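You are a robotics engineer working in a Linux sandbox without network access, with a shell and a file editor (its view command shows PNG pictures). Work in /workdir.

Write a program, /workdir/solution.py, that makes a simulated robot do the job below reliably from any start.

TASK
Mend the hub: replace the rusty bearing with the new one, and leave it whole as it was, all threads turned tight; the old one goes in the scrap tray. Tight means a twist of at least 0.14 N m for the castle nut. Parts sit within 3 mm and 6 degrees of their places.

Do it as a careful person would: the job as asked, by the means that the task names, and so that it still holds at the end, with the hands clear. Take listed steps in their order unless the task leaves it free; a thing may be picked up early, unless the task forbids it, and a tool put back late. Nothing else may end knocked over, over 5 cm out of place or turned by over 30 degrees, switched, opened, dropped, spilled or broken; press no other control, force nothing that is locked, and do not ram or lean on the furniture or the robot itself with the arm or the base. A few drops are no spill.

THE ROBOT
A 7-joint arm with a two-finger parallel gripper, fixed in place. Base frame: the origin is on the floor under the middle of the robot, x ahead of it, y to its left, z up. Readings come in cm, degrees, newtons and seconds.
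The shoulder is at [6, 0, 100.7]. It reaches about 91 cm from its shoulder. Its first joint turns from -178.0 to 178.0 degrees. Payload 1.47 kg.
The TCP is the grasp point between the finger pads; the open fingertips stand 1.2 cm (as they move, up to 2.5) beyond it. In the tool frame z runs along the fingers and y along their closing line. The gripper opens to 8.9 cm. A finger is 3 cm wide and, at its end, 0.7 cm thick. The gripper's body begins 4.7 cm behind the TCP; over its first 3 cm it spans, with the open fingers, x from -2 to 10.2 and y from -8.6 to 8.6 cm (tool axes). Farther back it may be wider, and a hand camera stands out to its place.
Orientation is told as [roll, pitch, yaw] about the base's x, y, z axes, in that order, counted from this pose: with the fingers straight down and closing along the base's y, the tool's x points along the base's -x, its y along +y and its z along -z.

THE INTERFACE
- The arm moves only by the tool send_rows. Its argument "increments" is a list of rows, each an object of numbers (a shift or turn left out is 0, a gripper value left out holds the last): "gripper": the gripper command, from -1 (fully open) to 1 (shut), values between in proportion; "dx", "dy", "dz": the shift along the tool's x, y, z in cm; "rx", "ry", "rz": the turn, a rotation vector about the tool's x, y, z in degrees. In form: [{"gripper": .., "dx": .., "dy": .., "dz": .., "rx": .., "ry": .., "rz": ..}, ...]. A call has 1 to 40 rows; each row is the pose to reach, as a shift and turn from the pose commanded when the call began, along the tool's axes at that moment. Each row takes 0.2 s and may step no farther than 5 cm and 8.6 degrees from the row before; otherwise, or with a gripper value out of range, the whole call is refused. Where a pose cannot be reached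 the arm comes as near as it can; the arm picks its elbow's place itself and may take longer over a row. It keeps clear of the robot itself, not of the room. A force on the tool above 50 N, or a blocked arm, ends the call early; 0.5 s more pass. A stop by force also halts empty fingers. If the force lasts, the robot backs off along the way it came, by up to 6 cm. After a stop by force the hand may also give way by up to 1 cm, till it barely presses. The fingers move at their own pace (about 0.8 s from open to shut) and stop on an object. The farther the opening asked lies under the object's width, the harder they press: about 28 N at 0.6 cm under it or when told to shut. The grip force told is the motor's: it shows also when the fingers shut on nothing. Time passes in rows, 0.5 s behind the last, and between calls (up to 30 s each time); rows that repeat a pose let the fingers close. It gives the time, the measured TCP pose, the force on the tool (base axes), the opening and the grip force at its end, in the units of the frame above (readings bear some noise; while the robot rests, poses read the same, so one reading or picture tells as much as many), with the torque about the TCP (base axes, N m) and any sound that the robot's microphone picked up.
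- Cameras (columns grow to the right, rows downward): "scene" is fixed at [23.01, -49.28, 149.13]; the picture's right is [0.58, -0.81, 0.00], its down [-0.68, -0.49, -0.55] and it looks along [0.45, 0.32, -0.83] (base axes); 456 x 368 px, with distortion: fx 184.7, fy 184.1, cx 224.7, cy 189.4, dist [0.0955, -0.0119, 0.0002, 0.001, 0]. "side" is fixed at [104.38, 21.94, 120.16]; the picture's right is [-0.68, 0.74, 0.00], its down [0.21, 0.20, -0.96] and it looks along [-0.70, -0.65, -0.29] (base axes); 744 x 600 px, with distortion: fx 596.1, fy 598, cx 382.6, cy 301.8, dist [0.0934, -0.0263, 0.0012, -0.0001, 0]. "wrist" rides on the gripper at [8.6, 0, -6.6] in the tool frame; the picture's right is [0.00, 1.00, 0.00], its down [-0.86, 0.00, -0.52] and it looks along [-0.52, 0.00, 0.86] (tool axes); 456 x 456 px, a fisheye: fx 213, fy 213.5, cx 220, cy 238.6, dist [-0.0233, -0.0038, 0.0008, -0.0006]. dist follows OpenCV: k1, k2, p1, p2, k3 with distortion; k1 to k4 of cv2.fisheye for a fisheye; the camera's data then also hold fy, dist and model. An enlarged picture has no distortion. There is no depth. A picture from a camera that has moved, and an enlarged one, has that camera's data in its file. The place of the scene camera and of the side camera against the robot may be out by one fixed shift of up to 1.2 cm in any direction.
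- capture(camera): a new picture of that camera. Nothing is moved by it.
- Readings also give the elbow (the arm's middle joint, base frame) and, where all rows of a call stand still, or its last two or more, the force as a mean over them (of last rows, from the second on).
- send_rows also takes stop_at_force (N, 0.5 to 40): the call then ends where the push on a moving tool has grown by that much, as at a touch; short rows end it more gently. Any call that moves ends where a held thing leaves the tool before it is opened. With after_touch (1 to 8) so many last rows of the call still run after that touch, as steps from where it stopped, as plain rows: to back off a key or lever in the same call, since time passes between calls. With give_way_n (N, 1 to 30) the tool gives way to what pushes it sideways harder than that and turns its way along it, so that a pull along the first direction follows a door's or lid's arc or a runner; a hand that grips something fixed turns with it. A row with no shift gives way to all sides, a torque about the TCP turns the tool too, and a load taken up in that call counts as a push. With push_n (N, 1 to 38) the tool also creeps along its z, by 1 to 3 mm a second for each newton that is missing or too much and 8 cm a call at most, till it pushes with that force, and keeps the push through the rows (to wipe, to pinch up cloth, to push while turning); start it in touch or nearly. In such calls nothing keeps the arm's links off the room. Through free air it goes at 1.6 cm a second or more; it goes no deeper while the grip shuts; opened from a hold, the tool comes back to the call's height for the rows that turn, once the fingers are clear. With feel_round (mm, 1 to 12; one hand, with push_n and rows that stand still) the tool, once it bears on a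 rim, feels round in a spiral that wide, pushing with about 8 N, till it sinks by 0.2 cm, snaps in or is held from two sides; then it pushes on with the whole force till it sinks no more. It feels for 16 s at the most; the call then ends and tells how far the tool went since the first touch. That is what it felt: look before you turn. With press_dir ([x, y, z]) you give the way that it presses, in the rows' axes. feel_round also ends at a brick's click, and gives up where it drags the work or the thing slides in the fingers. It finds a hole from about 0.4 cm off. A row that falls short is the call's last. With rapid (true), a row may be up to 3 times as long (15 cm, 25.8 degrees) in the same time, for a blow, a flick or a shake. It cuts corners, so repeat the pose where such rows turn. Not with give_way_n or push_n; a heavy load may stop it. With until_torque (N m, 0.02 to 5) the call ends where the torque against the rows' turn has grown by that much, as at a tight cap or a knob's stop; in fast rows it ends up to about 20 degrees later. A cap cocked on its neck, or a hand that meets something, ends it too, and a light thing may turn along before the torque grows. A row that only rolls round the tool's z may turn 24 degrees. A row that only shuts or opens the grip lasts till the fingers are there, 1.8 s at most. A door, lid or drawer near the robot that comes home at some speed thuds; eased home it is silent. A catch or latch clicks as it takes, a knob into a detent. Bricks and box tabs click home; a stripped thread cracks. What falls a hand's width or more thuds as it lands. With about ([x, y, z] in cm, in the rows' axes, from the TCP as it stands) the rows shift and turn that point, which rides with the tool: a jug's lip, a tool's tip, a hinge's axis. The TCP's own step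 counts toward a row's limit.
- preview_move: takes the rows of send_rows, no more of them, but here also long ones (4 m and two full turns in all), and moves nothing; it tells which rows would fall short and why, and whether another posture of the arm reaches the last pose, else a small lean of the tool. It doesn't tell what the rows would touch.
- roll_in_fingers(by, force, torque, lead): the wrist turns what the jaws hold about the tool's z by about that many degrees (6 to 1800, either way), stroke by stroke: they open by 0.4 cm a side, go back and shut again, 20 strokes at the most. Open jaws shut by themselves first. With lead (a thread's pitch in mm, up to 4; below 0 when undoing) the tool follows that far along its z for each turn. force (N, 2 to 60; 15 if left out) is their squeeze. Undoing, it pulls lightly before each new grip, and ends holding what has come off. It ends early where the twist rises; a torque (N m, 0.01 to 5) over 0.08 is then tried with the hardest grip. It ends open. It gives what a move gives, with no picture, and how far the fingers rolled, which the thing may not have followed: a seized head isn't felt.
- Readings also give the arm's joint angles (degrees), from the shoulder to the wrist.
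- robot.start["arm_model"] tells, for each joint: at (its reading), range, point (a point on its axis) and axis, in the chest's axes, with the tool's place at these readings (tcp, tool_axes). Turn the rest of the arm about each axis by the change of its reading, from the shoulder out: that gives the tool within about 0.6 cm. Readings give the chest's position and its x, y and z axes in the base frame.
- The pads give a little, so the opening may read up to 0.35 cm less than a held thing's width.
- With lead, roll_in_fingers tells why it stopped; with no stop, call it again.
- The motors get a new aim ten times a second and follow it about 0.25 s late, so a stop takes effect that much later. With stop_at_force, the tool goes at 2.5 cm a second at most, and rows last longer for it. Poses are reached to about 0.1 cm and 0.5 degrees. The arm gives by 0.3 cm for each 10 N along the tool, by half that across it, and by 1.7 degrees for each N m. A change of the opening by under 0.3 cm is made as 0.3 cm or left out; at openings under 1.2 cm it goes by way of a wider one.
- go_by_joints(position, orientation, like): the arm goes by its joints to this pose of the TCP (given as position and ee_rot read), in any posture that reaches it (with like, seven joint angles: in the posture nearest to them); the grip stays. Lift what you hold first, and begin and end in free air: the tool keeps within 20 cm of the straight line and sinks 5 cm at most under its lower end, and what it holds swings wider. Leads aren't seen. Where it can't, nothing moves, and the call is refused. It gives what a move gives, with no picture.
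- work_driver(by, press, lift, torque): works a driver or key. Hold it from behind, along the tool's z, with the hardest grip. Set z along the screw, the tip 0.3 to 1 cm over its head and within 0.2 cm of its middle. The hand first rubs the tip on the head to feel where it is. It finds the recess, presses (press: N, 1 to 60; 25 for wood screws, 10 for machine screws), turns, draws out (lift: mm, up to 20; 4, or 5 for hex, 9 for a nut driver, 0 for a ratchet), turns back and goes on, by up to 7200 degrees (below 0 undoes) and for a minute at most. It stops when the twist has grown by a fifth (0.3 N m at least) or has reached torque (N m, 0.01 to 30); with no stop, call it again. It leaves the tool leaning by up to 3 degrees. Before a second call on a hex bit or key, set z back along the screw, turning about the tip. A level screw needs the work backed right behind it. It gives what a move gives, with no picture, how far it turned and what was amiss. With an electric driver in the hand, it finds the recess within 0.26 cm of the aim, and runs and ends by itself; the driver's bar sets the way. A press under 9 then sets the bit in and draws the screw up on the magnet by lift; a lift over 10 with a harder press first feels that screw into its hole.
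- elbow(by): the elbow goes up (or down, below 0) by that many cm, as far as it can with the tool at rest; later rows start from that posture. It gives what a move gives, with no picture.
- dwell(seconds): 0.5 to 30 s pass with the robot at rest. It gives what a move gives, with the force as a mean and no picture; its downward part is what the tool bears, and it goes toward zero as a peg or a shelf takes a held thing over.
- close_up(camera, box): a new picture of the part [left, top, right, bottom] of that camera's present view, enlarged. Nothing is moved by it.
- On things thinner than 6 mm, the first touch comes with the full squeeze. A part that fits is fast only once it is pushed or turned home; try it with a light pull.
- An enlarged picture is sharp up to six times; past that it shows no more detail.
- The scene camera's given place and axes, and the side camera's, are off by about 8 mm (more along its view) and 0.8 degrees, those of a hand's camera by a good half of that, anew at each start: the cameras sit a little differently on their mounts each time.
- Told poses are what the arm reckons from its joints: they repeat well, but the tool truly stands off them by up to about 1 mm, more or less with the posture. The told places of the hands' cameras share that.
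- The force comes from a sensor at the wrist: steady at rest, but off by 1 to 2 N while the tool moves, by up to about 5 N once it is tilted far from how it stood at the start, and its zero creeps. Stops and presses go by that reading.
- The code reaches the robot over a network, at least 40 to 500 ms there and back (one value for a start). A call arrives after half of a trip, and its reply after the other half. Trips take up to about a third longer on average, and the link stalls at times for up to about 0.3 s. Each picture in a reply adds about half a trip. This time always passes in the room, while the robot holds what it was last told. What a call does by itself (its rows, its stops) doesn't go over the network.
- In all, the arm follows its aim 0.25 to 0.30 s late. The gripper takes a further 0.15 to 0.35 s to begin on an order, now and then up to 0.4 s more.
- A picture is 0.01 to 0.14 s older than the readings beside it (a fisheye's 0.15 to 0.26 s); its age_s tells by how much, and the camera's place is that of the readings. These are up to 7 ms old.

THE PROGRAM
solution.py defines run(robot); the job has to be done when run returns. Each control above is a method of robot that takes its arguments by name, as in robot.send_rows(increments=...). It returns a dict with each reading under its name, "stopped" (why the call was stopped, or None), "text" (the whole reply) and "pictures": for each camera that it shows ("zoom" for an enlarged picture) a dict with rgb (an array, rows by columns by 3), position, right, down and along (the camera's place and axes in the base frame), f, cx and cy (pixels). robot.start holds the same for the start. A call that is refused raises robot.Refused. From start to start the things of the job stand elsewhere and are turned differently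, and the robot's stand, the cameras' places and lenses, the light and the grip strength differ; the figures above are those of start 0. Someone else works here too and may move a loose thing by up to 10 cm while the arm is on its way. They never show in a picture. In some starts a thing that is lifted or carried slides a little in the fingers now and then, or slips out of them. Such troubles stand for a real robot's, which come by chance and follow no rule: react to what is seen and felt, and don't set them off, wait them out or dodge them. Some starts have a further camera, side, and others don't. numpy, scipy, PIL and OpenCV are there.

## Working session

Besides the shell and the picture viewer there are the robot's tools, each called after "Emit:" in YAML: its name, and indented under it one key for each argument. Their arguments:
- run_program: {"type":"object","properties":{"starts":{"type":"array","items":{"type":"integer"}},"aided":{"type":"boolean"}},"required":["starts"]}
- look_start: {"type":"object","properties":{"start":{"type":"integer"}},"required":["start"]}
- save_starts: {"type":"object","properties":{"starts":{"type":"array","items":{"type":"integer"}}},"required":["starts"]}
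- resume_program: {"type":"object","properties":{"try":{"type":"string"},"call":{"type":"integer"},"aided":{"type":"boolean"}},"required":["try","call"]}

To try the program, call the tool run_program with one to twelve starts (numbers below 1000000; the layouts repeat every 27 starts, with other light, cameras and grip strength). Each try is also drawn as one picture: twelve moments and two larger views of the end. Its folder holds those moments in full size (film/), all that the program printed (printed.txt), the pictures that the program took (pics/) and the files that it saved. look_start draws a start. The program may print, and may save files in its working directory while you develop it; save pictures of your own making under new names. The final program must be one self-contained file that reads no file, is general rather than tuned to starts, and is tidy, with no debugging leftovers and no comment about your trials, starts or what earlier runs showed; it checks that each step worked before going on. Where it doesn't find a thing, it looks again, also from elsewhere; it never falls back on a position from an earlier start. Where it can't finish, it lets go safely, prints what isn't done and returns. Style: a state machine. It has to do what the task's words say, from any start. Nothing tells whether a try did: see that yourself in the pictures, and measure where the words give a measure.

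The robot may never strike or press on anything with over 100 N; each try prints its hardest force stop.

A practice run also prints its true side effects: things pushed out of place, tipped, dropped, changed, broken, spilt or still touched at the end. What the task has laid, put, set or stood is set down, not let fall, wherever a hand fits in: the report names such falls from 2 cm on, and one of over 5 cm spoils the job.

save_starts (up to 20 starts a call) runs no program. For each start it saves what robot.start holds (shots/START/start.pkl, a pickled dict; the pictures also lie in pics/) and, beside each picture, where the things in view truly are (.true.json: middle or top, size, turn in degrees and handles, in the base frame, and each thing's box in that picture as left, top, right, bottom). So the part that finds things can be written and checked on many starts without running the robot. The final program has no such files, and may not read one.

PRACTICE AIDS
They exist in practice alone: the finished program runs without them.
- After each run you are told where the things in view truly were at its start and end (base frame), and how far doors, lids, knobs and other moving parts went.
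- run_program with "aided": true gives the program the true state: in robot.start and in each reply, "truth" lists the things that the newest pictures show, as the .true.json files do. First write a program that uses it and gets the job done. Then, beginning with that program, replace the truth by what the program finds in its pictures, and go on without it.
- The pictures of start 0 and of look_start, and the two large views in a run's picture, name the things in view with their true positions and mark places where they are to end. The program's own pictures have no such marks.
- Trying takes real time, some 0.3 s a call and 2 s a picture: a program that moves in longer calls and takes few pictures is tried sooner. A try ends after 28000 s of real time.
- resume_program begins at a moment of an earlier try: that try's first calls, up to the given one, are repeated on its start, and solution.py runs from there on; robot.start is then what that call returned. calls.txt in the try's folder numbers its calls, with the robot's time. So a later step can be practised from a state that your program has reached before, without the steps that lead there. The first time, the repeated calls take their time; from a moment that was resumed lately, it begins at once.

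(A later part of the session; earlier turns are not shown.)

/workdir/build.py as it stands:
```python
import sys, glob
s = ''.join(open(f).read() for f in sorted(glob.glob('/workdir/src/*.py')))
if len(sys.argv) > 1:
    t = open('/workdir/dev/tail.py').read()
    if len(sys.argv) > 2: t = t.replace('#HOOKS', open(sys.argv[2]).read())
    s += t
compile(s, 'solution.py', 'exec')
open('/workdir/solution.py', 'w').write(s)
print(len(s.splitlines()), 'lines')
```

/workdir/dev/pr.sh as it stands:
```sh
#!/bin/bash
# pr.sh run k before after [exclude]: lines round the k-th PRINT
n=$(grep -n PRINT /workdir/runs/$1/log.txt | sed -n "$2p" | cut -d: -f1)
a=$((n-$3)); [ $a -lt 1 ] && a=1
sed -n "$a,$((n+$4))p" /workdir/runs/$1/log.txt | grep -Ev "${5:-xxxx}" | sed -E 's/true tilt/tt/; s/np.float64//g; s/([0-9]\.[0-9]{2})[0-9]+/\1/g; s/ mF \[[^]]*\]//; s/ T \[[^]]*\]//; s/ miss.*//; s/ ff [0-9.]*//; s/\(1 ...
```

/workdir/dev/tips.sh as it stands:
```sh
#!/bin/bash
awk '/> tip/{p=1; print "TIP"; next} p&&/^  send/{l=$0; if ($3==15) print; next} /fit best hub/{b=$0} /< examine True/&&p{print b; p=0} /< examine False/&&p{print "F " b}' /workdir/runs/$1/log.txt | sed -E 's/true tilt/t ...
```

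```bash
cd /workdir; cp -r src dev/src_v3; python build.py; cp solution.py dev/solution_v3.py; python build.py dev
```

```text
1940 lines
2050 lines
```

Emit:
run_program:
  starts: [156,157,158,159,160,161,162,163,164,165,166,167]

```text
start 156: the program ran to its end; ended at 1244 s after 539 calls; force stops 0; side effects: none; picture: runs/077_start156/film.png
truly, at the start (base frame, cm): new bearing middle [49.0, 3.4, 74.8], turned -53.0 degrees; flanged hub body middle [63.0, 15.0, 80.6], turned -90.0 degrees; dust cap middle [63.0, 15.0, 85.5], turned -90.0 degrees; scrap top [60.7, -10.2, 74.4], turned -4.0 degrees
truly, at the end (base frame, cm): new bearing middle [63.1, 14.9, 78.2], turned -157.0 degrees; flanged hub body middle [63.1, 14.9, 80.6], turned -87.0 degrees; dust cap middle [63.1, 14.9, 85.5], turned -54.0 degrees; rusty bearing middle [61.1, -10.2, 75.2], turned 0.0 degrees; scrap top [60.7, -10.2, 74.4], turned -4.0 degrees; finned cylinder middle [37.0, 5.0, 77.3], turned 0.0 degrees; copper head gasket middle [41.0, 39.0, 74.1], turned -80.0 degrees
Trouble with pressing the dust cap on: the fingers did not close on the dust cap
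The hub is mended.

start 157: the program ran to its end; ended at 1030 s after 493 calls; force stops 0; side effects: none; picture: runs/077_start157/film.png
truly, at the start (base frame, cm): new bearing middle [55.9, -32.7, 74.8], turned 122.0 degrees; flanged hub body middle [69.3, -26.9, 80.6], turned -135.0 degrees; dust cap middle [69.3, -26.9, 85.5], turned -135.0 degrees; scrap top [49.9, -47.3, 74.4], turned -118.0 degrees; finned cylinder middle [43.8, -15.6, 77.3], turned -45.0 degrees
truly, at the end (base frame, cm): new bearing middle [69.3, -26.8, 78.2], turned 91.0 degrees; flanged hub body middle [69.4, -26.8, 80.6], turned -135.0 degrees; dust cap middle [69.4, -26.8, 85.5], turned -141.0 degrees; rusty bearing middle [49.8, -47.4, 75.2], turned -104.0 degrees; scrap top [49.9, -47.3, 74.4], turned -118.0 degrees; finned cylinder middle [43.8, -15.6, 77.3], turned -45.0 degrees; copper head gasket middle [70.7, 5.7, 74.1], turned -125.0 degrees
The hub is mended.

start 158: the program ran to its end; ended at 1127 s after 532 calls; force stops 0; side effects: none; picture: runs/077_start158/film.png
truly, at the start (base frame, cm): new bearing middle [49.9, -30.4, 74.8], turned 164.0 degrees; flanged hub body middle [58.7, -37.5, 80.6], turned -135.0 degrees; dust cap middle [58.7, -37.5, 85.5], turned -135.0 degrees; scrap top [47.4, -55.3, 74.4], turned 145.0 degrees; finned cylinder middle [33.2, -26.2, 77.3], turned -45.0 degrees
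truly, at the end (base frame, cm): new bearing middle [58.7, -37.5, 78.2], turned -152.0 degrees; flanged hub body middle [58.7, -37.4, 80.6], turned -136.0 degrees; dust cap middle [58.7, -37.4, 85.5], turned -136.0 degrees; rusty bearing middle [47.3, -55.3, 75.2], turned 35.0 degrees; scrap top [47.2, -55.5, 74.4], turned 146.0 degrees; finned cylinder middle [33.2, -26.2, 77.3], turned -45.0 degrees; copper head gasket middle [60.1, -4.9, 74.1], turned -125.0 degrees
Trouble with laying the rusty bearing in the scrap tray: the part slipped out of the fingers
The hub is mended.

start 159: the program ran to its end; ended at 1154 s after 546 calls; force stops 0; side effects: none; picture: runs/077_start159/film.png
truly, at the start (base frame, cm): new bearing middle [51.1, -48.3, 74.8], turned -43.0 degrees; flanged hub body middle [58.7, -37.5, 80.6], turned -135.0 degrees; dust cap middle [58.7, -37.5, 85.5], turned -135.0 degrees; scrap top [35.2, -53.3, 74.4], turned -156.0 degrees; scrap tray middle [35.2, -53.3, 75.5], turned -156.0 degrees; finned cylinder middle [33.2, -26.2, 77.3], turned -45.0 degrees
truly, at the end (base frame, cm): new bearing middle [58.7, -37.5, 78.2], turned -63.0 degrees; flanged hub body middle [58.7, -37.5, 80.6], turned -135.0 degrees; dust cap middle [58.7, -37.5, 85.5], turned -135.0 degrees; rusty bearing middle [35.3, -53.3, 75.2], turned -135.0 degrees; scrap top [35.2, -53.3, 74.4], turned -156.0 degrees; finned cylinder middle [33.2, -26.2, 77.3], turned -45.0 degrees; copper head gasket middle [60.1, -4.9, 74.1], turned -125.0 degrees
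Trouble with seating the new bearing: the part slipped out of the fingers
The hub is mended.

start 160: the program ran to its end; ended at 1006 s after 477 calls; force stops 0; side effects: none; picture: runs/077_start160/film.png
truly, at the start (base frame, cm): new bearing middle [53.8, -17.4, 74.8], turned -36.0 degrees; flanged hub body middle [65.8, -30.4, 80.6], turned -135.0 degrees; dust cap middle [65.8, -30.4, 85.5], turned -135.0 degrees; scrap top [50.1, -45.8, 74.4], turned -165.0 degrees; finned cylinder middle [40.3, -19.1, 77.3], turned -45.0 degrees
truly, at the end (base frame, cm): new bearing middle [65.7, -30.4, 78.2], turned 6.0 degrees; flanged hub body middle [65.8, -30.4, 80.6], turned -136.0 degrees; dust cap middle [65.8, -30.4, 85.5], turned -135.0 degrees; rusty bearing middle [50.0, -45.8, 75.2], turned -164.0 degrees; scrap top [50.1, -45.8, 74.4], turned -165.0 degrees; finned cylinder middle [40.3, -19.1, 77.3], turned -45.0 degrees; copper head gasket middle [67.2, 2.2, 74.1], turned -125.0 degrees
The hub is mended.

start 161: the program ran to its end; ended at 1051 s after 523 calls; force stops 0; side effects: none; picture: runs/077_start161/film.png
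truly, at the start (base frame, cm): new bearing middle [67.7, 5.7, 74.8], turned 29.0 degrees; flanged hub body middle [68.0, 25.0, 80.6], turned -90.0 degrees; dust cap middle [68.0, 25.0, 85.5], turned -90.0 degrees; scrap top [59.3, -7.2, 74.4], turned -93.0 degrees; finned cylinder middle [42.0, 15.0, 77.3], turned 0.0 degrees; scrap tray middle [59.3, -7.2, 75.5], turned -93.0 degrees
truly, at the end (base frame, cm): new bearing middle [68.0, 25.0, 78.2], turned 13.0 degrees; flanged hub body middle [68.1, 25.0, 80.6], turned -90.0 degrees; dust cap middle [68.1, 25.0, 85.5], turned -89.0 degrees; rusty bearing middle [59.3, -7.0, 75.2], turned -87.0 degrees; scrap top [59.3, -7.2, 74.4], turned -93.0 degrees; finned cylinder middle [42.0, 15.0, 77.3], turned 0.0 degrees; copper head gasket middle [46.0, 49.0, 74.1], turned -80.0 degrees
Trouble with laying the rusty bearing in the scrap tray: the part slipped out of the fingers
The hub is mended.

start 162: the program ran to its end; ended at 1243 s after 578 calls; force stops 0; side effects: none; picture: runs/077_start162/film.png
truly, at the start (base frame, cm): new bearing middle [46.5, -39.4, 74.8], turned -29.0 degrees; flanged hub body middle [62.2, -41.0, 80.6], turned -135.0 degrees; dust cap middle [62.2, -41.0, 85.5], turned -135.0 degrees; scrap top [49.9, -55.8, 74.4], turned -151.0 degrees; finned cylinder middle [36.8, -29.7, 77.3], turned -45.0 degrees; copper head gasket middle [63.7, -8.4, 74.1], turned -125.0 degrees
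truly, at the end (base frame, cm): new bearing middle [62.2, -41.0, 78.2], turned -123.0 degrees; flanged hub body middle [62.2, -41.0, 80.6], turned -135.0 degrees; dust cap middle [62.2, -41.0, 85.5], turned -134.0 degrees; rusty bearing middle [49.9, -55.6, 75.2], turned -135.0 degrees; scrap top [49.9, -55.8, 74.4], turned -151.0 degrees; finned cylinder middle [36.8, -29.7, 77.3], turned -45.0 degrees; copper head gasket middle [63.7, -8.4, 74.1], turned -125.0 degrees
Trouble with seating the new bearing: the fingers did not close on the new bearing
The hub is mended.

start 163: the program ran to its end; ended at 1080 s after 466 calls; force stops 0; side effects: none; picture: runs/077_start163/film.png
truly, at the start (base frame, cm): new bearing middle [47.9, 24.8, 74.8], turned -8.0 degrees; flanged hub body middle [63.0, 25.0, 80.6], turned -90.0 degrees; dust cap middle [63.0, 25.0, 85.5], turned -90.0 degrees; scrap top [59.1, 4.3, 74.4], turned -163.0 degrees; finned cylinder middle [37.0, 15.0, 77.3], turned 0.0 degrees; scrap tray middle [59.1, 4.3, 75.5], turned -163.0 degrees
truly, at the end (base frame, cm): new bearing middle [63.0, 25.1, 78.2], turned 37.0 degrees; flanged hub body middle [63.0, 25.2, 80.6], turned -90.0 degrees; dust cap middle [63.0, 25.2, 85.5], turned -90.0 degrees; rusty bearing middle [59.2, 4.4, 75.2], turned -149.0 degrees; scrap top [59.1, 4.3, 74.4], turned -163.0 degrees; finned cylinder middle [37.0, 15.0, 77.3], turned 0.0 degrees; copper head gasket middle [41.0, 49.0, 74.1], turned -80.0 degrees; scrap tray middle [59.1, 4.3, 75.5], turned -163.0 degrees
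The hub is mended.

start 164: the program ran to its end; ended at 1064 s after 514 calls; force stops 0; side effects: none; picture: runs/077_start164/film.png
truly, at the start (base frame, cm): new bearing middle [56.4, -12.6, 74.8], turned 94.0 degrees; flanged hub body middle [63.0, 5.0, 80.6], turned -90.0 degrees; dust cap middle [63.0, 5.0, 85.5], turned -90.0 degrees; scrap top [68.1, -23.1, 74.4], turned -99.0 degrees; finned cylinder middle [37.0, -5.0, 77.3], turned 0.0 degrees; copper head gasket middle [41.0, 29.0, 74.1], turned -80.0 degrees
truly, at the end (base frame, cm): new bearing middle [63.0, 5.0, 78.2], turned 78.0 degrees; flanged hub body middle [63.1, 5.0, 80.6], turned -91.0 degrees; dust cap middle [63.1, 5.0, 85.5], turned -90.0 degrees; rusty bearing middle [68.2, -23.1, 75.2], turned -89.0 degrees; scrap top [68.1, -23.1, 74.4], turned -99.0 degrees; finned cylinder middle [37.0, -5.0, 77.3], turned 0.0 degrees; copper head gasket middle [41.0, 29.0, 74.1], turned -80.0 degrees
Trouble with seating the new bearing: the part slipped out of the fingers
The hub is mended.

start 165: the program ran to its end; ended at 1110 s after 475 calls; force stops 0; side effects: none; picture: runs/077_start165/film.png
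truly, at the start (base frame, cm): new bearing middle [45.3, -53.9, 74.8], turned 53.0 degrees; flanged hub body middle [58.7, -44.5, 80.6], turned -135.0 degrees; dust cap middle [58.7, -44.5, 85.5], turned -135.0 degrees; scrap top [33.1, -60.2, 74.4], turned -139.0 degrees; finned cylinder middle [33.2, -33.3, 77.3], turned -45.0 degrees
truly, at the end (base frame, cm): new bearing middle [58.7, -44.6, 78.2], turned 114.0 degrees; flanged hub body middle [58.8, -44.6, 80.6], turned -135.0 degrees; dust cap middle [58.8, -44.6, 85.5], turned -135.0 degrees; rusty bearing middle [33.4, -60.1, 75.2], turned -135.0 degrees; scrap top [33.1, -60.2, 74.4], turned -139.0 degrees; finned cylinder middle [33.2, -33.3, 77.3], turned -45.0 degrees; copper head gasket middle [60.1, -12.0, 74.1], turned -125.0 degrees
The hub is mended.

start 166: the program ran to its end; ended at 1110 s after 514 calls; force stops 0; side effects: none; picture: runs/077_start166/film.png
truly, at the start (base frame, cm): new bearing middle [35.8, -45.8, 74.8], turned 92.0 degrees; flanged hub body middle [62.2, -33.9, 80.6], turned -135.0 degrees; dust cap middle [62.2, -33.9, 85.5], turned -135.0 degrees; scrap top [49.2, -53.6, 74.4], turned -132.0 degrees; finned cylinder middle [36.8, -22.6, 77.3], turned -45.0 degrees; copper head gasket middle [63.7, -1.4, 74.1], turned -125.0 degrees
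truly, at the end (base frame, cm): new bearing middle [62.2, -34.0, 78.2], turned 92.0 degrees; flanged hub body middle [62.3, -34.0, 80.6], turned -134.0 degrees; dust cap middle [62.3, -34.0, 85.5], turned -104.0 degrees; rusty bearing middle [49.4, -53.6, 75.2], turned -135.0 degrees; scrap top [49.2, -53.6, 74.4], turned -132.0 degrees; finned cylinder middle [36.8, -22.6, 77.3], turned -45.0 degrees; copper head gasket middle [63.7, -1.4, 74.1], turned -125.0 degrees
The hub is mended.

start 167: the program ran to its end; ended at 1393 s after 583 calls; force stops 0; side effects: none; picture: runs/077_start167/film.png
truly, at the start (base frame, cm): new bearing middle [55.9, -35.7, 74.8], turned -148.0 degrees; flanged hub body middle [65.8, -30.4, 80.6], turned -135.0 degrees; dust cap middle [65.8, -30.4, 85.5], turned -135.0 degrees; scrap top [44.4, -42.9, 74.4], turned -145.0 degrees; finned cylinder middle [40.3, -19.1, 77.3], turned -45.0 degrees; scrap tray middle [44.4, -42.9, 75.5], turned -145.0 degrees
truly, at the end (base frame, cm): new bearing middle [65.8, -30.5, 78.2], turned -176.0 degrees; flanged hub body middle [65.8, -30.4, 80.6], turned -134.0 degrees; dust cap middle [65.8, -30.4, 85.5], turned -135.0 degrees; rusty bearing middle [44.5, -43.1, 75.2], turned -133.0 degrees; scrap top [44.4, -42.9, 74.4], turned -145.0 degrees; finned cylinder middle [40.3, -19.1, 77.3], turned -45.0 degrees; copper head gasket middle [67.2, 2.2, 74.1], turned -125.0 degrees
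Trouble with seating the new bearing: the part slipped out of the fingers
Trouble with putting the hub back: the part slipped out of the fingers
The hub is mended.
```

```bash
cd /workdir; bash dev/pr.sh 077_start167 2 12 75 'preview|check_grasp|fit examine|^  send [0-9]*  t' | cut -c1-130 | awk '/fit best hub/{n++; if(n>3) next} {print}'; for s in 156 157 158 159 160 161 162 163 164 165 166 167; do echo -n "$s: "; grep "< descend" runs/077_start$s/log.txt | cut -c11-16 | tr '\n' ' '; grep -c UNEXP runs/077_start$s/log.txt; done
```

```text
 send 13 7 t: 829.1 p [56.33,-8.34,86.14] r [0.0,0.0,134.8] F [1.9,-0.5,0.2] w 7.12 
 fit best hub s 0.46 [56.31 -8.37 73.97] moved [-0. 0.01 0. ] tilt 0 yaw -45 #72
 send 13 4 t: 836.3 p [56.35,-8.33,80.17] r [0.0,0.0,134.8] F [2.0,-0.2,0.0] w 7.12 
 send 8 3 t: 838.9 p [56.36,-8.3,79.16] r [0.0,0.0,134.8] F [1.4,-0.2,0.3] w 7.12 
 > lift t 846.6
PRINT Trouble with putting the hub back: the part slipped out of the fingers
STATE recover the part slipped out of the fingers t 848.2
 > let_go t 848.2
 > go_home t 852.6
 go_b 0 t: 858.1 p [48.06,-12.75,107.98] r [-0.2,19.8,134.8] F [1.6,0.1,0.2] w 5.76 
STATE put_hub_on t 858.1
 > search hub t 858.1
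 > examine hub [56.22 -8.35 73.97] t 858.1
 fit best hub s 0.48 [56.16 -8.35 73.87] moved [-0.06 0. -0.11] tilt 0 yaw 45 #73
 fit best hub s 0.20 [57.7 -8.36 74.11] moved [ 0.37 -0.01 -0.8 ] tilt 20 yaw -133 #73
 < examine True
 > see_axis 0.0 t 869.4
 fit best spindle s 0.44 [ 65.67 -30.37 73.97] moved [-0.02 0.01 0. ] tilt 0 yaw 0 #75
 foot [ 65.68 -30.38 73.97] heading -45.08 mount [-0.27 0.17 0.05 -0.1 -0.13 -0.2 ]
 > pick hub 0.0 t 894.6
 > straddle hub 0.0 t 894.6
 > choose_way hub 0.0 t 894.6
 < choose_way Way(heading=(315.13), tilt=0.0, spare=1.6)
 send 13 7 t: 901.5 p [56.19,-8.35,86.07] r [0.1,0.2,135.2] F [1.0,-0.2,-0.1] w 7.08 
 send 14 4 t: 914.6 p [56.16,-8.35,80.09] r [0.1,0.2,135.2] F [1.1,-0.1,0.2] w 7.08 
 send 8 3 t: 917.1 p [56.17,-8.43,79.15] r [0.1,0.2,135.2] F [1.2,-0.4,0.5] w 7.08 
 > lift t 924.7
 > mount [ 65.68 -30.38 73.97] 3.4 t 928.1
156:  -0.11  -0.11  -0.13  -0.10  -0.12  -0.05  -0.04  0.062 0
157:  -0.15  -0.12  -0.23  -0.30  -0.19  -0.21  0.194  -0.10 0
158:  0.012  -0.04  -0.02  -0.01  0.066  -0.02  -0.04  0.162 0
159:  -0.10  -0.21  -0.11  -0.17  0.026  -0.10  -0.20  0.020 0
160:  -0.01  -0.08  -0.02  -0.08  -0.13  -0.08  -0.17  0.079 0
161:  -0.05  -0.21  -0.07  -0.04  0.027  -0.08  -0.03  0.073 0
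162:  -0.02  -0.10  -0.09  -0.11  -0.06  -0.15  -0.03  -0.11  0.089 0
163:  -0.16  -0.19  -0.12  -0.16  -0.14  -0.12  -0.21  0.029 0
164:  -0.02  -0.08  -0.03  0.043  -0.04  -0.08  -0.05  0.116 0
165:  -0.13  -0.22  -0.17  -0.25  -0.32  -0.18  0.190  -0.07 0
166:  -0.09  -0.17  -0.12  -0.16  -0.23  -0.12  -0.12  0.015 0
167:  -0.04  -0.13  -0.08  0.007  0.136  -0.06  -0.10  -0.08  0.071 0
```

Emit:
run_program:
  starts: [168,169,170,171,172,173,174,175,176,177,178,179]

```text
start 168: the program ran to its end; ended at 1066 s after 504 calls; force stops 0; side effects: none; picture: runs/078_start168/film.png
truly, at the start (base frame, cm): new bearing middle [65.6, 17.2, 74.8], turned -65.0 degrees; flanged hub body middle [63.0, 30.0, 80.6], turned -90.0 degrees; dust cap middle [63.0, 30.0, 85.5], turned -90.0 degrees; scrap top [58.9, 5.8, 74.4], turned 85.0 degrees; finned cylinder middle [37.0, 20.0, 77.3], turned 0.0 degrees; scrap tray middle [58.9, 5.8, 75.5], turned 85.0 degrees
truly, at the end (base frame, cm): new bearing middle [63.0, 30.0, 78.2], turned -50.0 degrees; flanged hub body middle [63.0, 30.0, 80.6], turned -90.0 degrees; dust cap middle [63.0, 30.0, 85.5], turned -90.0 degrees; rusty bearing middle [59.0, 5.8, 75.2], turned -87.0 degrees; scrap top [58.9, 5.8, 74.4], turned 85.0 degrees; finned cylinder middle [37.0, 20.0, 77.3], turned 0.0 degrees; copper head gasket middle [41.0, 54.0, 74.1], turned -80.0 degrees
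The hub is mended.

start 169: the program ran to its end; ended at 1096 s after 514 calls; force stops 0; side effects: none; picture: runs/078_start169/film.png
truly, at the start (base frame, cm): new bearing middle [37.9, -49.6, 74.8], turned 101.0 degrees; flanged hub body middle [65.8, -30.4, 80.6], turned -135.0 degrees; dust cap middle [65.8, -30.4, 85.5], turned -135.0 degrees; scrap top [55.1, -49.4, 74.4], turned -135.0 degrees; finned cylinder middle [40.3, -19.1, 77.3], turned -45.0 degrees
truly, at the end (base frame, cm): new bearing middle [65.8, -30.4, 78.2], turned 100.0 degrees; flanged hub body middle [65.9, -30.4, 80.6], turned -136.0 degrees; dust cap middle [65.9, -30.4, 85.5], turned -135.0 degrees; rusty bearing middle [55.1, -49.6, 75.2], turned -134.0 degrees; scrap top [55.1, -49.4, 74.4], turned -135.0 degrees; finned cylinder middle [40.3, -19.1, 77.3], turned -45.0 degrees; copper head gasket middle [67.2, 2.2, 74.1], turned -125.0 degrees
The hub is mended.

start 170: the program ran to its end; ended at 1081 s after 511 calls; force stops 0; side effects: none; picture: runs/078_start170/film.png
truly, at the start (base frame, cm): new bearing middle [48.8, 1.0, 74.8], turned 144.0 degrees; flanged hub body middle [63.0, 20.0, 80.6], turned -90.0 degrees; dust cap middle [63.0, 20.0, 85.5], turned -90.0 degrees; scrap top [64.8, -10.7, 74.4], turned -63.0 degrees; finned cylinder middle [37.0, 10.0, 77.3], turned 0.0 degrees
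truly, at the end (base frame, cm): new bearing middle [63.0, 19.9, 78.2], turned 84.0 degrees; flanged hub body middle [63.0, 20.0, 80.6], turned -90.0 degrees; dust cap middle [63.0, 20.0, 85.5], turned -91.0 degrees; rusty bearing middle [64.8, -10.8, 75.2], turned -58.0 degrees; scrap top [64.8, -10.7, 74.4], turned -63.0 degrees; finned cylinder middle [37.0, 10.0, 77.3], turned 0.0 degrees; copper head gasket middle [41.0, 44.0, 74.1], turned -80.0 degrees
The hub is mended.

start 171: the program ran to its end; ended at 995 s after 482 calls; force stops 0; side effects: none; picture: runs/078_start171/film.png
truly, at the start (base frame, cm): new bearing middle [48.9, -0.3, 74.8], turned 79.0 degrees; flanged hub body middle [63.0, 10.0, 80.6], turned -90.0 degrees; dust cap middle [63.0, 10.0, 85.5], turned -90.0 degrees; scrap top [59.7, -12.0, 74.4], turned 163.0 degrees; scrap tray middle [59.7, -12.0, 75.5], turned 163.0 degrees; finned cylinder middle [37.0, 0.0, 77.3], turned 0.0 degrees
truly, at the end (base frame, cm): new bearing middle [63.0, 10.0, 78.2], turned -160.0 degrees; flanged hub body middle [63.1, 10.0, 80.6], turned -90.0 degrees; dust cap middle [63.1, 10.0, 85.5], turned -91.0 degrees; rusty bearing middle [59.7, -11.9, 75.2], turned -179.0 degrees; scrap top [59.7, -12.0, 74.4], turned 163.0 degrees; finned cylinder middle [37.0, 0.0, 77.3], turned 0.0 degrees; copper head gasket middle [41.0, 34.0, 74.1], turned -80.0 degrees
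The hub is mended.

start 172: the program ran to its end; ended at 1014 s after 482 calls; force stops 0; side effects: none; picture: runs/078_start172/film.png
truly, at the start (base frame, cm): new bearing middle [43.8, -31.6, 74.8], turned -38.0 degrees; flanged hub body middle [65.8, -30.4, 80.6], turned -135.0 degrees; dust cap middle [65.8, -30.4, 85.5], turned -135.0 degrees; scrap top [55.3, -42.9, 74.4], turned -148.0 degrees; finned cylinder middle [40.3, -19.1, 77.3], turned -45.0 degrees; copper head gasket middle [67.2, 2.2, 74.1], turned -125.0 degrees
truly, at the end (base frame, cm): new bearing middle [65.8, -30.4, 78.2], turned -128.0 degrees; flanged hub body middle [65.8, -30.4, 80.6], turned -135.0 degrees; dust cap middle [65.8, -30.4, 85.5], turned -136.0 degrees; rusty bearing middle [55.4, -42.8, 75.2], turned -135.0 degrees; scrap top [55.3, -42.9, 74.4], turned -148.0 degrees; finned cylinder middle [40.3, -19.1, 77.3], turned -45.0 degrees; copper head gasket middle [67.2, 2.2, 74.1], turned -125.0 degrees
The hub is mended.

start 173: the program ran to its end; ended at 1047 s after 487 calls; force stops 0; side effects: none; picture: runs/078_start173/film.png
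truly, at the start (base frame, cm): new bearing middle [12.4, -65.1, 74.8], turned -44.0 degrees; flanged hub body middle [25.0, -63.0, 80.6], turned -180.0 degrees; dust cap middle [25.0, -63.0, 85.5], turned -180.0 degrees; scrap top [-0.4, -55.1, 74.4], turned -15.0 degrees; finned cylinder middle [15.0, -37.0, 77.3], turned -90.0 degrees
truly, at the end (base frame, cm): new bearing middle [25.1, -63.0, 78.2], turned -59.0 degrees; flanged hub body middle [25.1, -62.9, 80.6], turned 179.0 degrees; dust cap middle [25.1, -62.9, 85.5], turned 179.0 degrees; rusty bearing middle [-0.4, -55.1, 75.2], turned -180.0 degrees; scrap top [-0.4, -55.1, 74.4], turned -15.0 degrees; finned cylinder middle [15.0, -37.0, 77.3], turned -90.0 degrees; copper head gasket middle [49.1, -41.0, 74.1], turned -170.0 degrees
The hub is mended.

start 174: the program ran to its end; ended at 1105 s after 549 calls; force stops 0; side effects: none; picture: runs/078_start174/film.png
truly, at the start (base frame, cm): new bearing middle [53.7, 5.4, 74.8], turned 170.0 degrees; flanged hub body middle [63.0, 20.0, 80.6], turned -90.0 degrees; dust cap middle [63.0, 20.0, 85.5], turned -90.0 degrees; scrap top [68.5, 4.4, 74.4], turned 59.0 degrees; finned cylinder middle [37.0, 10.0, 77.3], turned 0.0 degrees; scrap tray middle [68.5, 4.4, 75.5], turned 59.0 degrees
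truly, at the end (base frame, cm): new bearing middle [63.1, 20.0, 78.2], turned 112.0 degrees; flanged hub body middle [63.1, 20.0, 80.6], turned -87.0 degrees; dust cap middle [63.1, 20.0, 85.5], turned -77.0 degrees; rusty bearing middle [68.6, 4.4, 75.2], turned -119.0 degrees; scrap top [68.5, 4.4, 74.4], turned 59.0 degrees; finned cylinder middle [37.0, 10.0, 77.3], turned 0.0 degrees; copper head gasket middle [41.0, 44.0, 74.1], turned -80.0 degrees
Trouble with pressing the dust cap on: the part slipped out of the fingers
The hub is mended.

start 175: the program ran to its end; ended at 1120 s after 515 calls; force stops 0; side effects: none; picture: runs/078_start175/film.png
truly, at the start (base frame, cm): new bearing middle [39.8, -40.1, 74.8], turned 76.0 degrees; flanged hub body middle [58.7, -37.5, 80.6], turned -135.0 degrees; dust cap middle [58.7, -37.5, 85.5], turned -135.0 degrees; scrap top [48.5, -49.2, 74.4], turned 116.0 degrees; finned cylinder middle [33.2, -26.2, 77.3], turned -45.0 degrees
truly, at the end (base frame, cm): new bearing middle [58.7, -37.5, 78.2], turned 75.0 degrees; flanged hub body middle [58.7, -37.4, 80.6], turned -136.0 degrees; dust cap middle [58.7, -37.4, 85.5], turned -135.0 degrees; rusty bearing middle [48.6, -49.2, 75.2], turned -75.0 degrees; scrap top [48.5, -49.2, 74.4], turned 116.0 degrees; finned cylinder middle [33.2, -26.2, 77.3], turned -45.0 degrees; copper head gasket middle [60.1, -4.9, 74.1], turned -125.0 degrees
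The hub is mended.

start 176: the program ran to its end; ended at 975 s after 478 calls; force stops 0; side effects: none; picture: runs/078_start176/film.png
truly, at the start (base frame, cm): new bearing middle [56.6, -21.2, 74.8], turned 90.0 degrees; flanged hub body middle [69.3, -26.9, 80.6], turned -135.0 degrees; dust cap middle [69.3, -26.9, 85.5], turned -135.0 degrees; scrap top [47.7, -42.9, 74.4], turned -140.0 degrees; finned cylinder middle [43.8, -15.6, 77.3], turned -45.0 degrees
truly, at the end (base frame, cm): new bearing middle [69.4, -26.9, 78.2], turned 165.0 degrees; flanged hub body middle [69.4, -26.9, 80.6], turned -135.0 degrees; dust cap middle [69.4, -26.9, 85.5], turned -135.0 degrees; rusty bearing middle [48.0, -42.9, 75.2], turned -133.0 degrees; scrap top [47.7, -42.9, 74.4], turned -140.0 degrees; finned cylinder middle [43.8, -15.6, 77.3], turned -45.0 degrees; copper head gasket middle [70.7, 5.7, 74.1], turned -125.0 degrees
The hub is mended.

start 177: the program ran to its end; ended at 1238 s after 508 calls; force stops 0; side effects: none; picture: runs/078_start177/film.png
truly, at the start (base frame, cm): new bearing middle [59.4, 11.4, 74.8], turned -65.0 degrees; flanged hub body middle [68.0, 25.0, 80.6], turned -90.0 degrees; dust cap middle [68.0, 25.0, 85.5], turned -90.0 degrees; scrap top [67.2, -3.3, 74.4], turned -42.0 degrees; finned cylinder middle [42.0, 15.0, 77.3], turned 0.0 degrees; copper head gasket middle [46.0, 49.0, 74.1], turned -80.0 degrees
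truly, at the end (base frame, cm): new bearing middle [68.0, 25.0, 78.2], turned -126.0 degrees; flanged hub body middle [68.0, 25.0, 80.6], turned -91.0 degrees; dust cap middle [68.0, 25.0, 85.5], turned -90.0 degrees; rusty bearing middle [67.2, -3.3, 75.2], turned -59.0 degrees; scrap top [67.2, -3.3, 74.4], turned -42.0 degrees; finned cylinder middle [42.0, 15.0, 77.3], turned 0.0 degrees; copper head gasket middle [46.0, 49.0, 74.1], turned -80.0 degrees
The hub is mended.

start 178: the program ran to its end; ended at 1185 s after 524 calls; force stops 0; side effects: none; picture: runs/078_start178/film.png
truly, at the start (base frame, cm): new bearing middle [50.1, -47.4, 74.8], turned 62.0 degrees; flanged hub body middle [62.2, -41.0, 80.6], turned -135.0 degrees; dust cap middle [62.2, -41.0, 85.5], turned -135.0 degrees; scrap top [31.0, -52.5, 74.4], turned 135.0 degrees; finned cylinder middle [36.8, -29.7, 77.3], turned -45.0 degrees; copper head gasket middle [63.7, -8.4, 74.1], turned -125.0 degrees
truly, at the end (base frame, cm): new bearing middle [62.2, -41.1, 78.2], turned 108.0 degrees; flanged hub body middle [62.3, -41.0, 80.6], turned -135.0 degrees; dust cap middle [62.3, -41.0, 85.5], turned 121.0 degrees; rusty bearing middle [31.3, -52.8, 75.2], turned -136.0 degrees; scrap top [31.0, -52.5, 74.4], turned 135.0 degrees; finned cylinder middle [36.8, -29.7, 77.3], turned -45.0 degrees; copper head gasket middle [63.7, -8.4, 74.1], turned -125.0 degrees
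The hub is mended.

start 179: the program ran to its end; ended at 1317 s after 647 calls; force stops 0; side effects: none; picture: runs/078_start179/film.png
truly, at the start (base frame, cm): new bearing middle [45.9, -41.7, 74.8], turned 106.0 degrees; flanged hub body middle [65.8, -30.4, 80.6], turned -135.0 degrees; dust cap middle [65.8, -30.4, 85.5], turned -135.0 degrees; scrap top [58.8, -47.3, 74.4], turned -127.0 degrees; finned cylinder middle [40.3, -19.1, 77.3], turned -45.0 degrees
truly, at the end (base frame, cm): new bearing middle [65.8, -30.4, 78.2], turned 106.0 degrees; flanged hub body middle [65.8, -30.4, 80.6], turned -136.0 degrees; dust cap middle [65.8, -30.4, 85.5], turned -136.0 degrees; rusty bearing middle [58.8, -47.3, 75.2], turned -134.0 degrees; scrap top [58.8, -47.3, 74.4], turned -127.0 degrees; finned cylinder middle [40.3, -19.1, 77.3], turned -45.0 degrees; copper head gasket middle [67.2, 2.2, 74.1], turned -125.0 degrees
Trouble with putting the castle nut back: the part slipped out of the fingers
Trouble with putting the castle nut back: the part slipped out of the fingers
The hub is mended.
```

```bash
cd /workdir; for r in 076_start153 077_start156 078_start174 076_start16; do echo "== $r"; grep "fit best hub\|STATE\|heading -\?[0-9.]* mount" runs/$r/log.txt | awk '/STATE/{st=$2; next} /heading/{if(!h){h=1; print "heading", $(NF-7), $0}; next} {print st, $(NF-1)}' | tr '\n' ';' | cut -c1-420; echo; done; sed -n '/STATE put_hub_on/,/STATE complete/p' runs/078_start174/log.txt | grep -v "fit fit_turned\|fit best lock" | sed -E 's/ mF \[[^]]*\]//;  s/ ff [0-9.]*//; s/ j \[[^]]*\]//; s/np.float64//g; s/([0-9]\.[0-9]{2})[0-9]+/\1/g; s/ miss.*//; s/ +/ /g' | cut -c1-130 | awk '/check_grasp/{n++; if(n%4!=0) next} /^ send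 [0-9]* t/{next} {print}'
```

```text
== 076_start153
find_hub -0;heading mount    foot [63.05 24.97 73.98] heading 0.1575667419698661 mount [ 0.89  0.07 -0.56  0.09  0.32 -0.16];take_hub_off 0;take_hub_off 1;put_hub_on 0;put_hub_on 0;press_cap_on 0;

== 077_start156
find_hub -0;heading -0.09690385662292655    foot [63.04 15.01 74.02] heading -0.09690385662292655 mount [-0.3   0.    0.69 -0.26  0.52  0.05];take_hub_off -0;take_hub_off -0;put_hub_on -0;put_hub_on -0;press_cap_on 0;press_cap_on 0;

== 078_start174
find_hub 0;heading mount    foot [63.03 19.97 74.04] heading 0.09294839390891241 mount [-0.19 -0.16  0.12 -0.15 -0.22  0.3 ];take_hub_off 0;take_hub_off -0;put_hub_on 0;put_hub_on 0;press_cap_on 0;press_cap_on 0;

== 076_start16
find_hub -46;heading -44.82489436653328    foot [ 62.39 -40.97  74.12] heading -44.82489436653328 mount [-0.41 -0.03  0.38  0.12  0.07 -0.63];take_hub_off -45;take_hub_off -45;put_hub_on -45;put_hub_on -45;press_cap_on -45;

STATE put_hub_on t 604.3
 > see_axis 0.0 t 604.3
 fit best spindle s 0.53 [62.93 20.02 74.04] moved [-0.06 0.03 0. ] tilt 0 yaw 0 #61
 foot [62.95 20. 74.04] heading 0.09 mount [-0.19 -0.16 0.12 -0.15 -0.22 0.3 ]
 > pick hub 0.0 t 607.4
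 > straddle hub 0.0 t 607.4
 > choose_way hub 0.0 t 607.4
 < choose_way Way(heading=(-0.02), tilt=0.0, spare=1.6)
 send 13 7 t: 612.9 p [41.65,28.01,86.26] r [0.0,0.2,-179.8] F [-0.1,-0.1,0.0] T [0.0,-0.02,0.0] w 7.04 
 fit best hub s 0.45 [41.66 28. 74.04] moved [ 0.01 -0.01 0. ] tilt 0 yaw 0 #62
 send 13 4 t: 623.1 p [41.65,27.94,80.27] r [-0.1,0.2,179.6] F [0.1,0.2,0.1] T [-0.04,0.01,0.0] w 7.04 
 send 8 3 t: 625.3 p [41.76,27.92,79.25] r [-0.1,0.3,179.6] F [-0.1,0.0,0.0] T [-0.03,-0.02,-0.02] w 7.04 
 > lift t 631.4
 fit check_grasp hub s 0.50 [41.63 28.01 78.89] moved [ 0. 0. -0.] tilt 0 yaw 0 #63
 > mount [62.95 20. 74.04] 3.4 t 634.2
 > descend [62.95 20. 77.44] -0.08 [5] (-12.0, 58.0) t 634.2
 send 7 7.0 t: 642.2 p [62.96,20.02,92.76] r [0.3,-0.2,179.8] F [-0.1,0.1,-6.0] T [-0.03,-0.01,-0.02] w 5.47 
 fit check_grasp hub s 0.50 [62.99 19.97 87.49] moved [ 0.06 -0.01 -0.09] tilt 1 yaw 0 #64
 send 5 8.0 t: 646.3 p [62.92,20.05,90.99] r [0.3,-0.2,179.8] F [-0.1,0.3,-6.0] T [-0.06,-0.02,-0.02] w 5.47 
 send 10 7.0 t: 648.9 p [62.94,20.04,89.73] r [0.3,-0.2,179.8] F [0.0,0.1,-5.9] T [-0.03,-0.02,-0.01] w 5.47 
 fit check_grasp hub s 0.50 [62.94 20. 84.48] moved [ 0.04 -0. -0.11] tilt 1 yaw 0 #65
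 send 4 8.0 t: 655.6 p [63.0,20.03,88.44] r [0.4,-0.2,179.8] F [-0.2,0.2,-6.2] T [-0.03,-0.04,0.0] w 5.47 
 send 10 7.0 t: 658.2 p [62.95,20.03,87.24] r [0.4,-0.3,179.8] F [-0.1,0.2,-6.0] T [-0.04,-0.02,-0.01] w 5.47 
 fit check_grasp hub s 0.49 [62.95 19.99 81.98] moved [ 0.05 -0.01 -0.1 ] tilt 1 yaw 0 #66
 send 3 8.0 t: 666.3 p [62.9,19.82,86.32] r [-0.1,0.0,180.0] F [0.0,0.2,-6.3] T [-0.05,0.0,-0.01] w 5.47 
 send 10 7.0 t: 668.9 p [62.93,19.83,85.07] r [-0.1,0.0,180.0] F [-0.1,0.1,-6.1] T [-0.03,-0.02,-0.01] w 5.47 
 fit check_grasp hub s 0.49 [62.91 19.84 79.88] moved [ 0. -0.01 -0.03] tilt 0 yaw 0 #68
 send 10 7.0 t: 677.0 p [62.73,19.94,83.87] r [-0.1,0.0,180.0] F [-0.2,0.3,-6.0] T [-0.04,-0.06,-0.01] w 5.47 
 fit check_grasp hub s 0.49 [62.74 19.95 78.67] moved [ 0.03 -0. -0.01] tilt 0 yaw 0 #70
 send 2 8.0 t: 680.4 p [62.91,20.04,83.85] r [-0.1,0.0,180.0] F [-0.2,0.2,-6.1] T [-0.05,-0.04,-0.01] w 5.47 
 send 15 7.0 t: 683.7 p [62.96,20.05,82.57] r [0.1,0.0,180.0] F [0.1,0.1,-4.4] T [-0.04,-0.03,0.0] w 5.47 stopped in row 13: TOUCH
 fit check_grasp hub s 0.50 [62.91 20.03 77.34] moved [-0.03 0.01 -0.05] tilt 0 yaw 0 #71
 < descend -0.06
 > release t 684.8
 > look_from_above hub Pose[62.95 20. 77.44] t 688.7
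 fit best hub s 0.52 [62.98 20.03 77.29] moved [ 0.04 0.03 -0.15] tilt 0 yaw 0 #72
STATE complete_stack t 692.2
```

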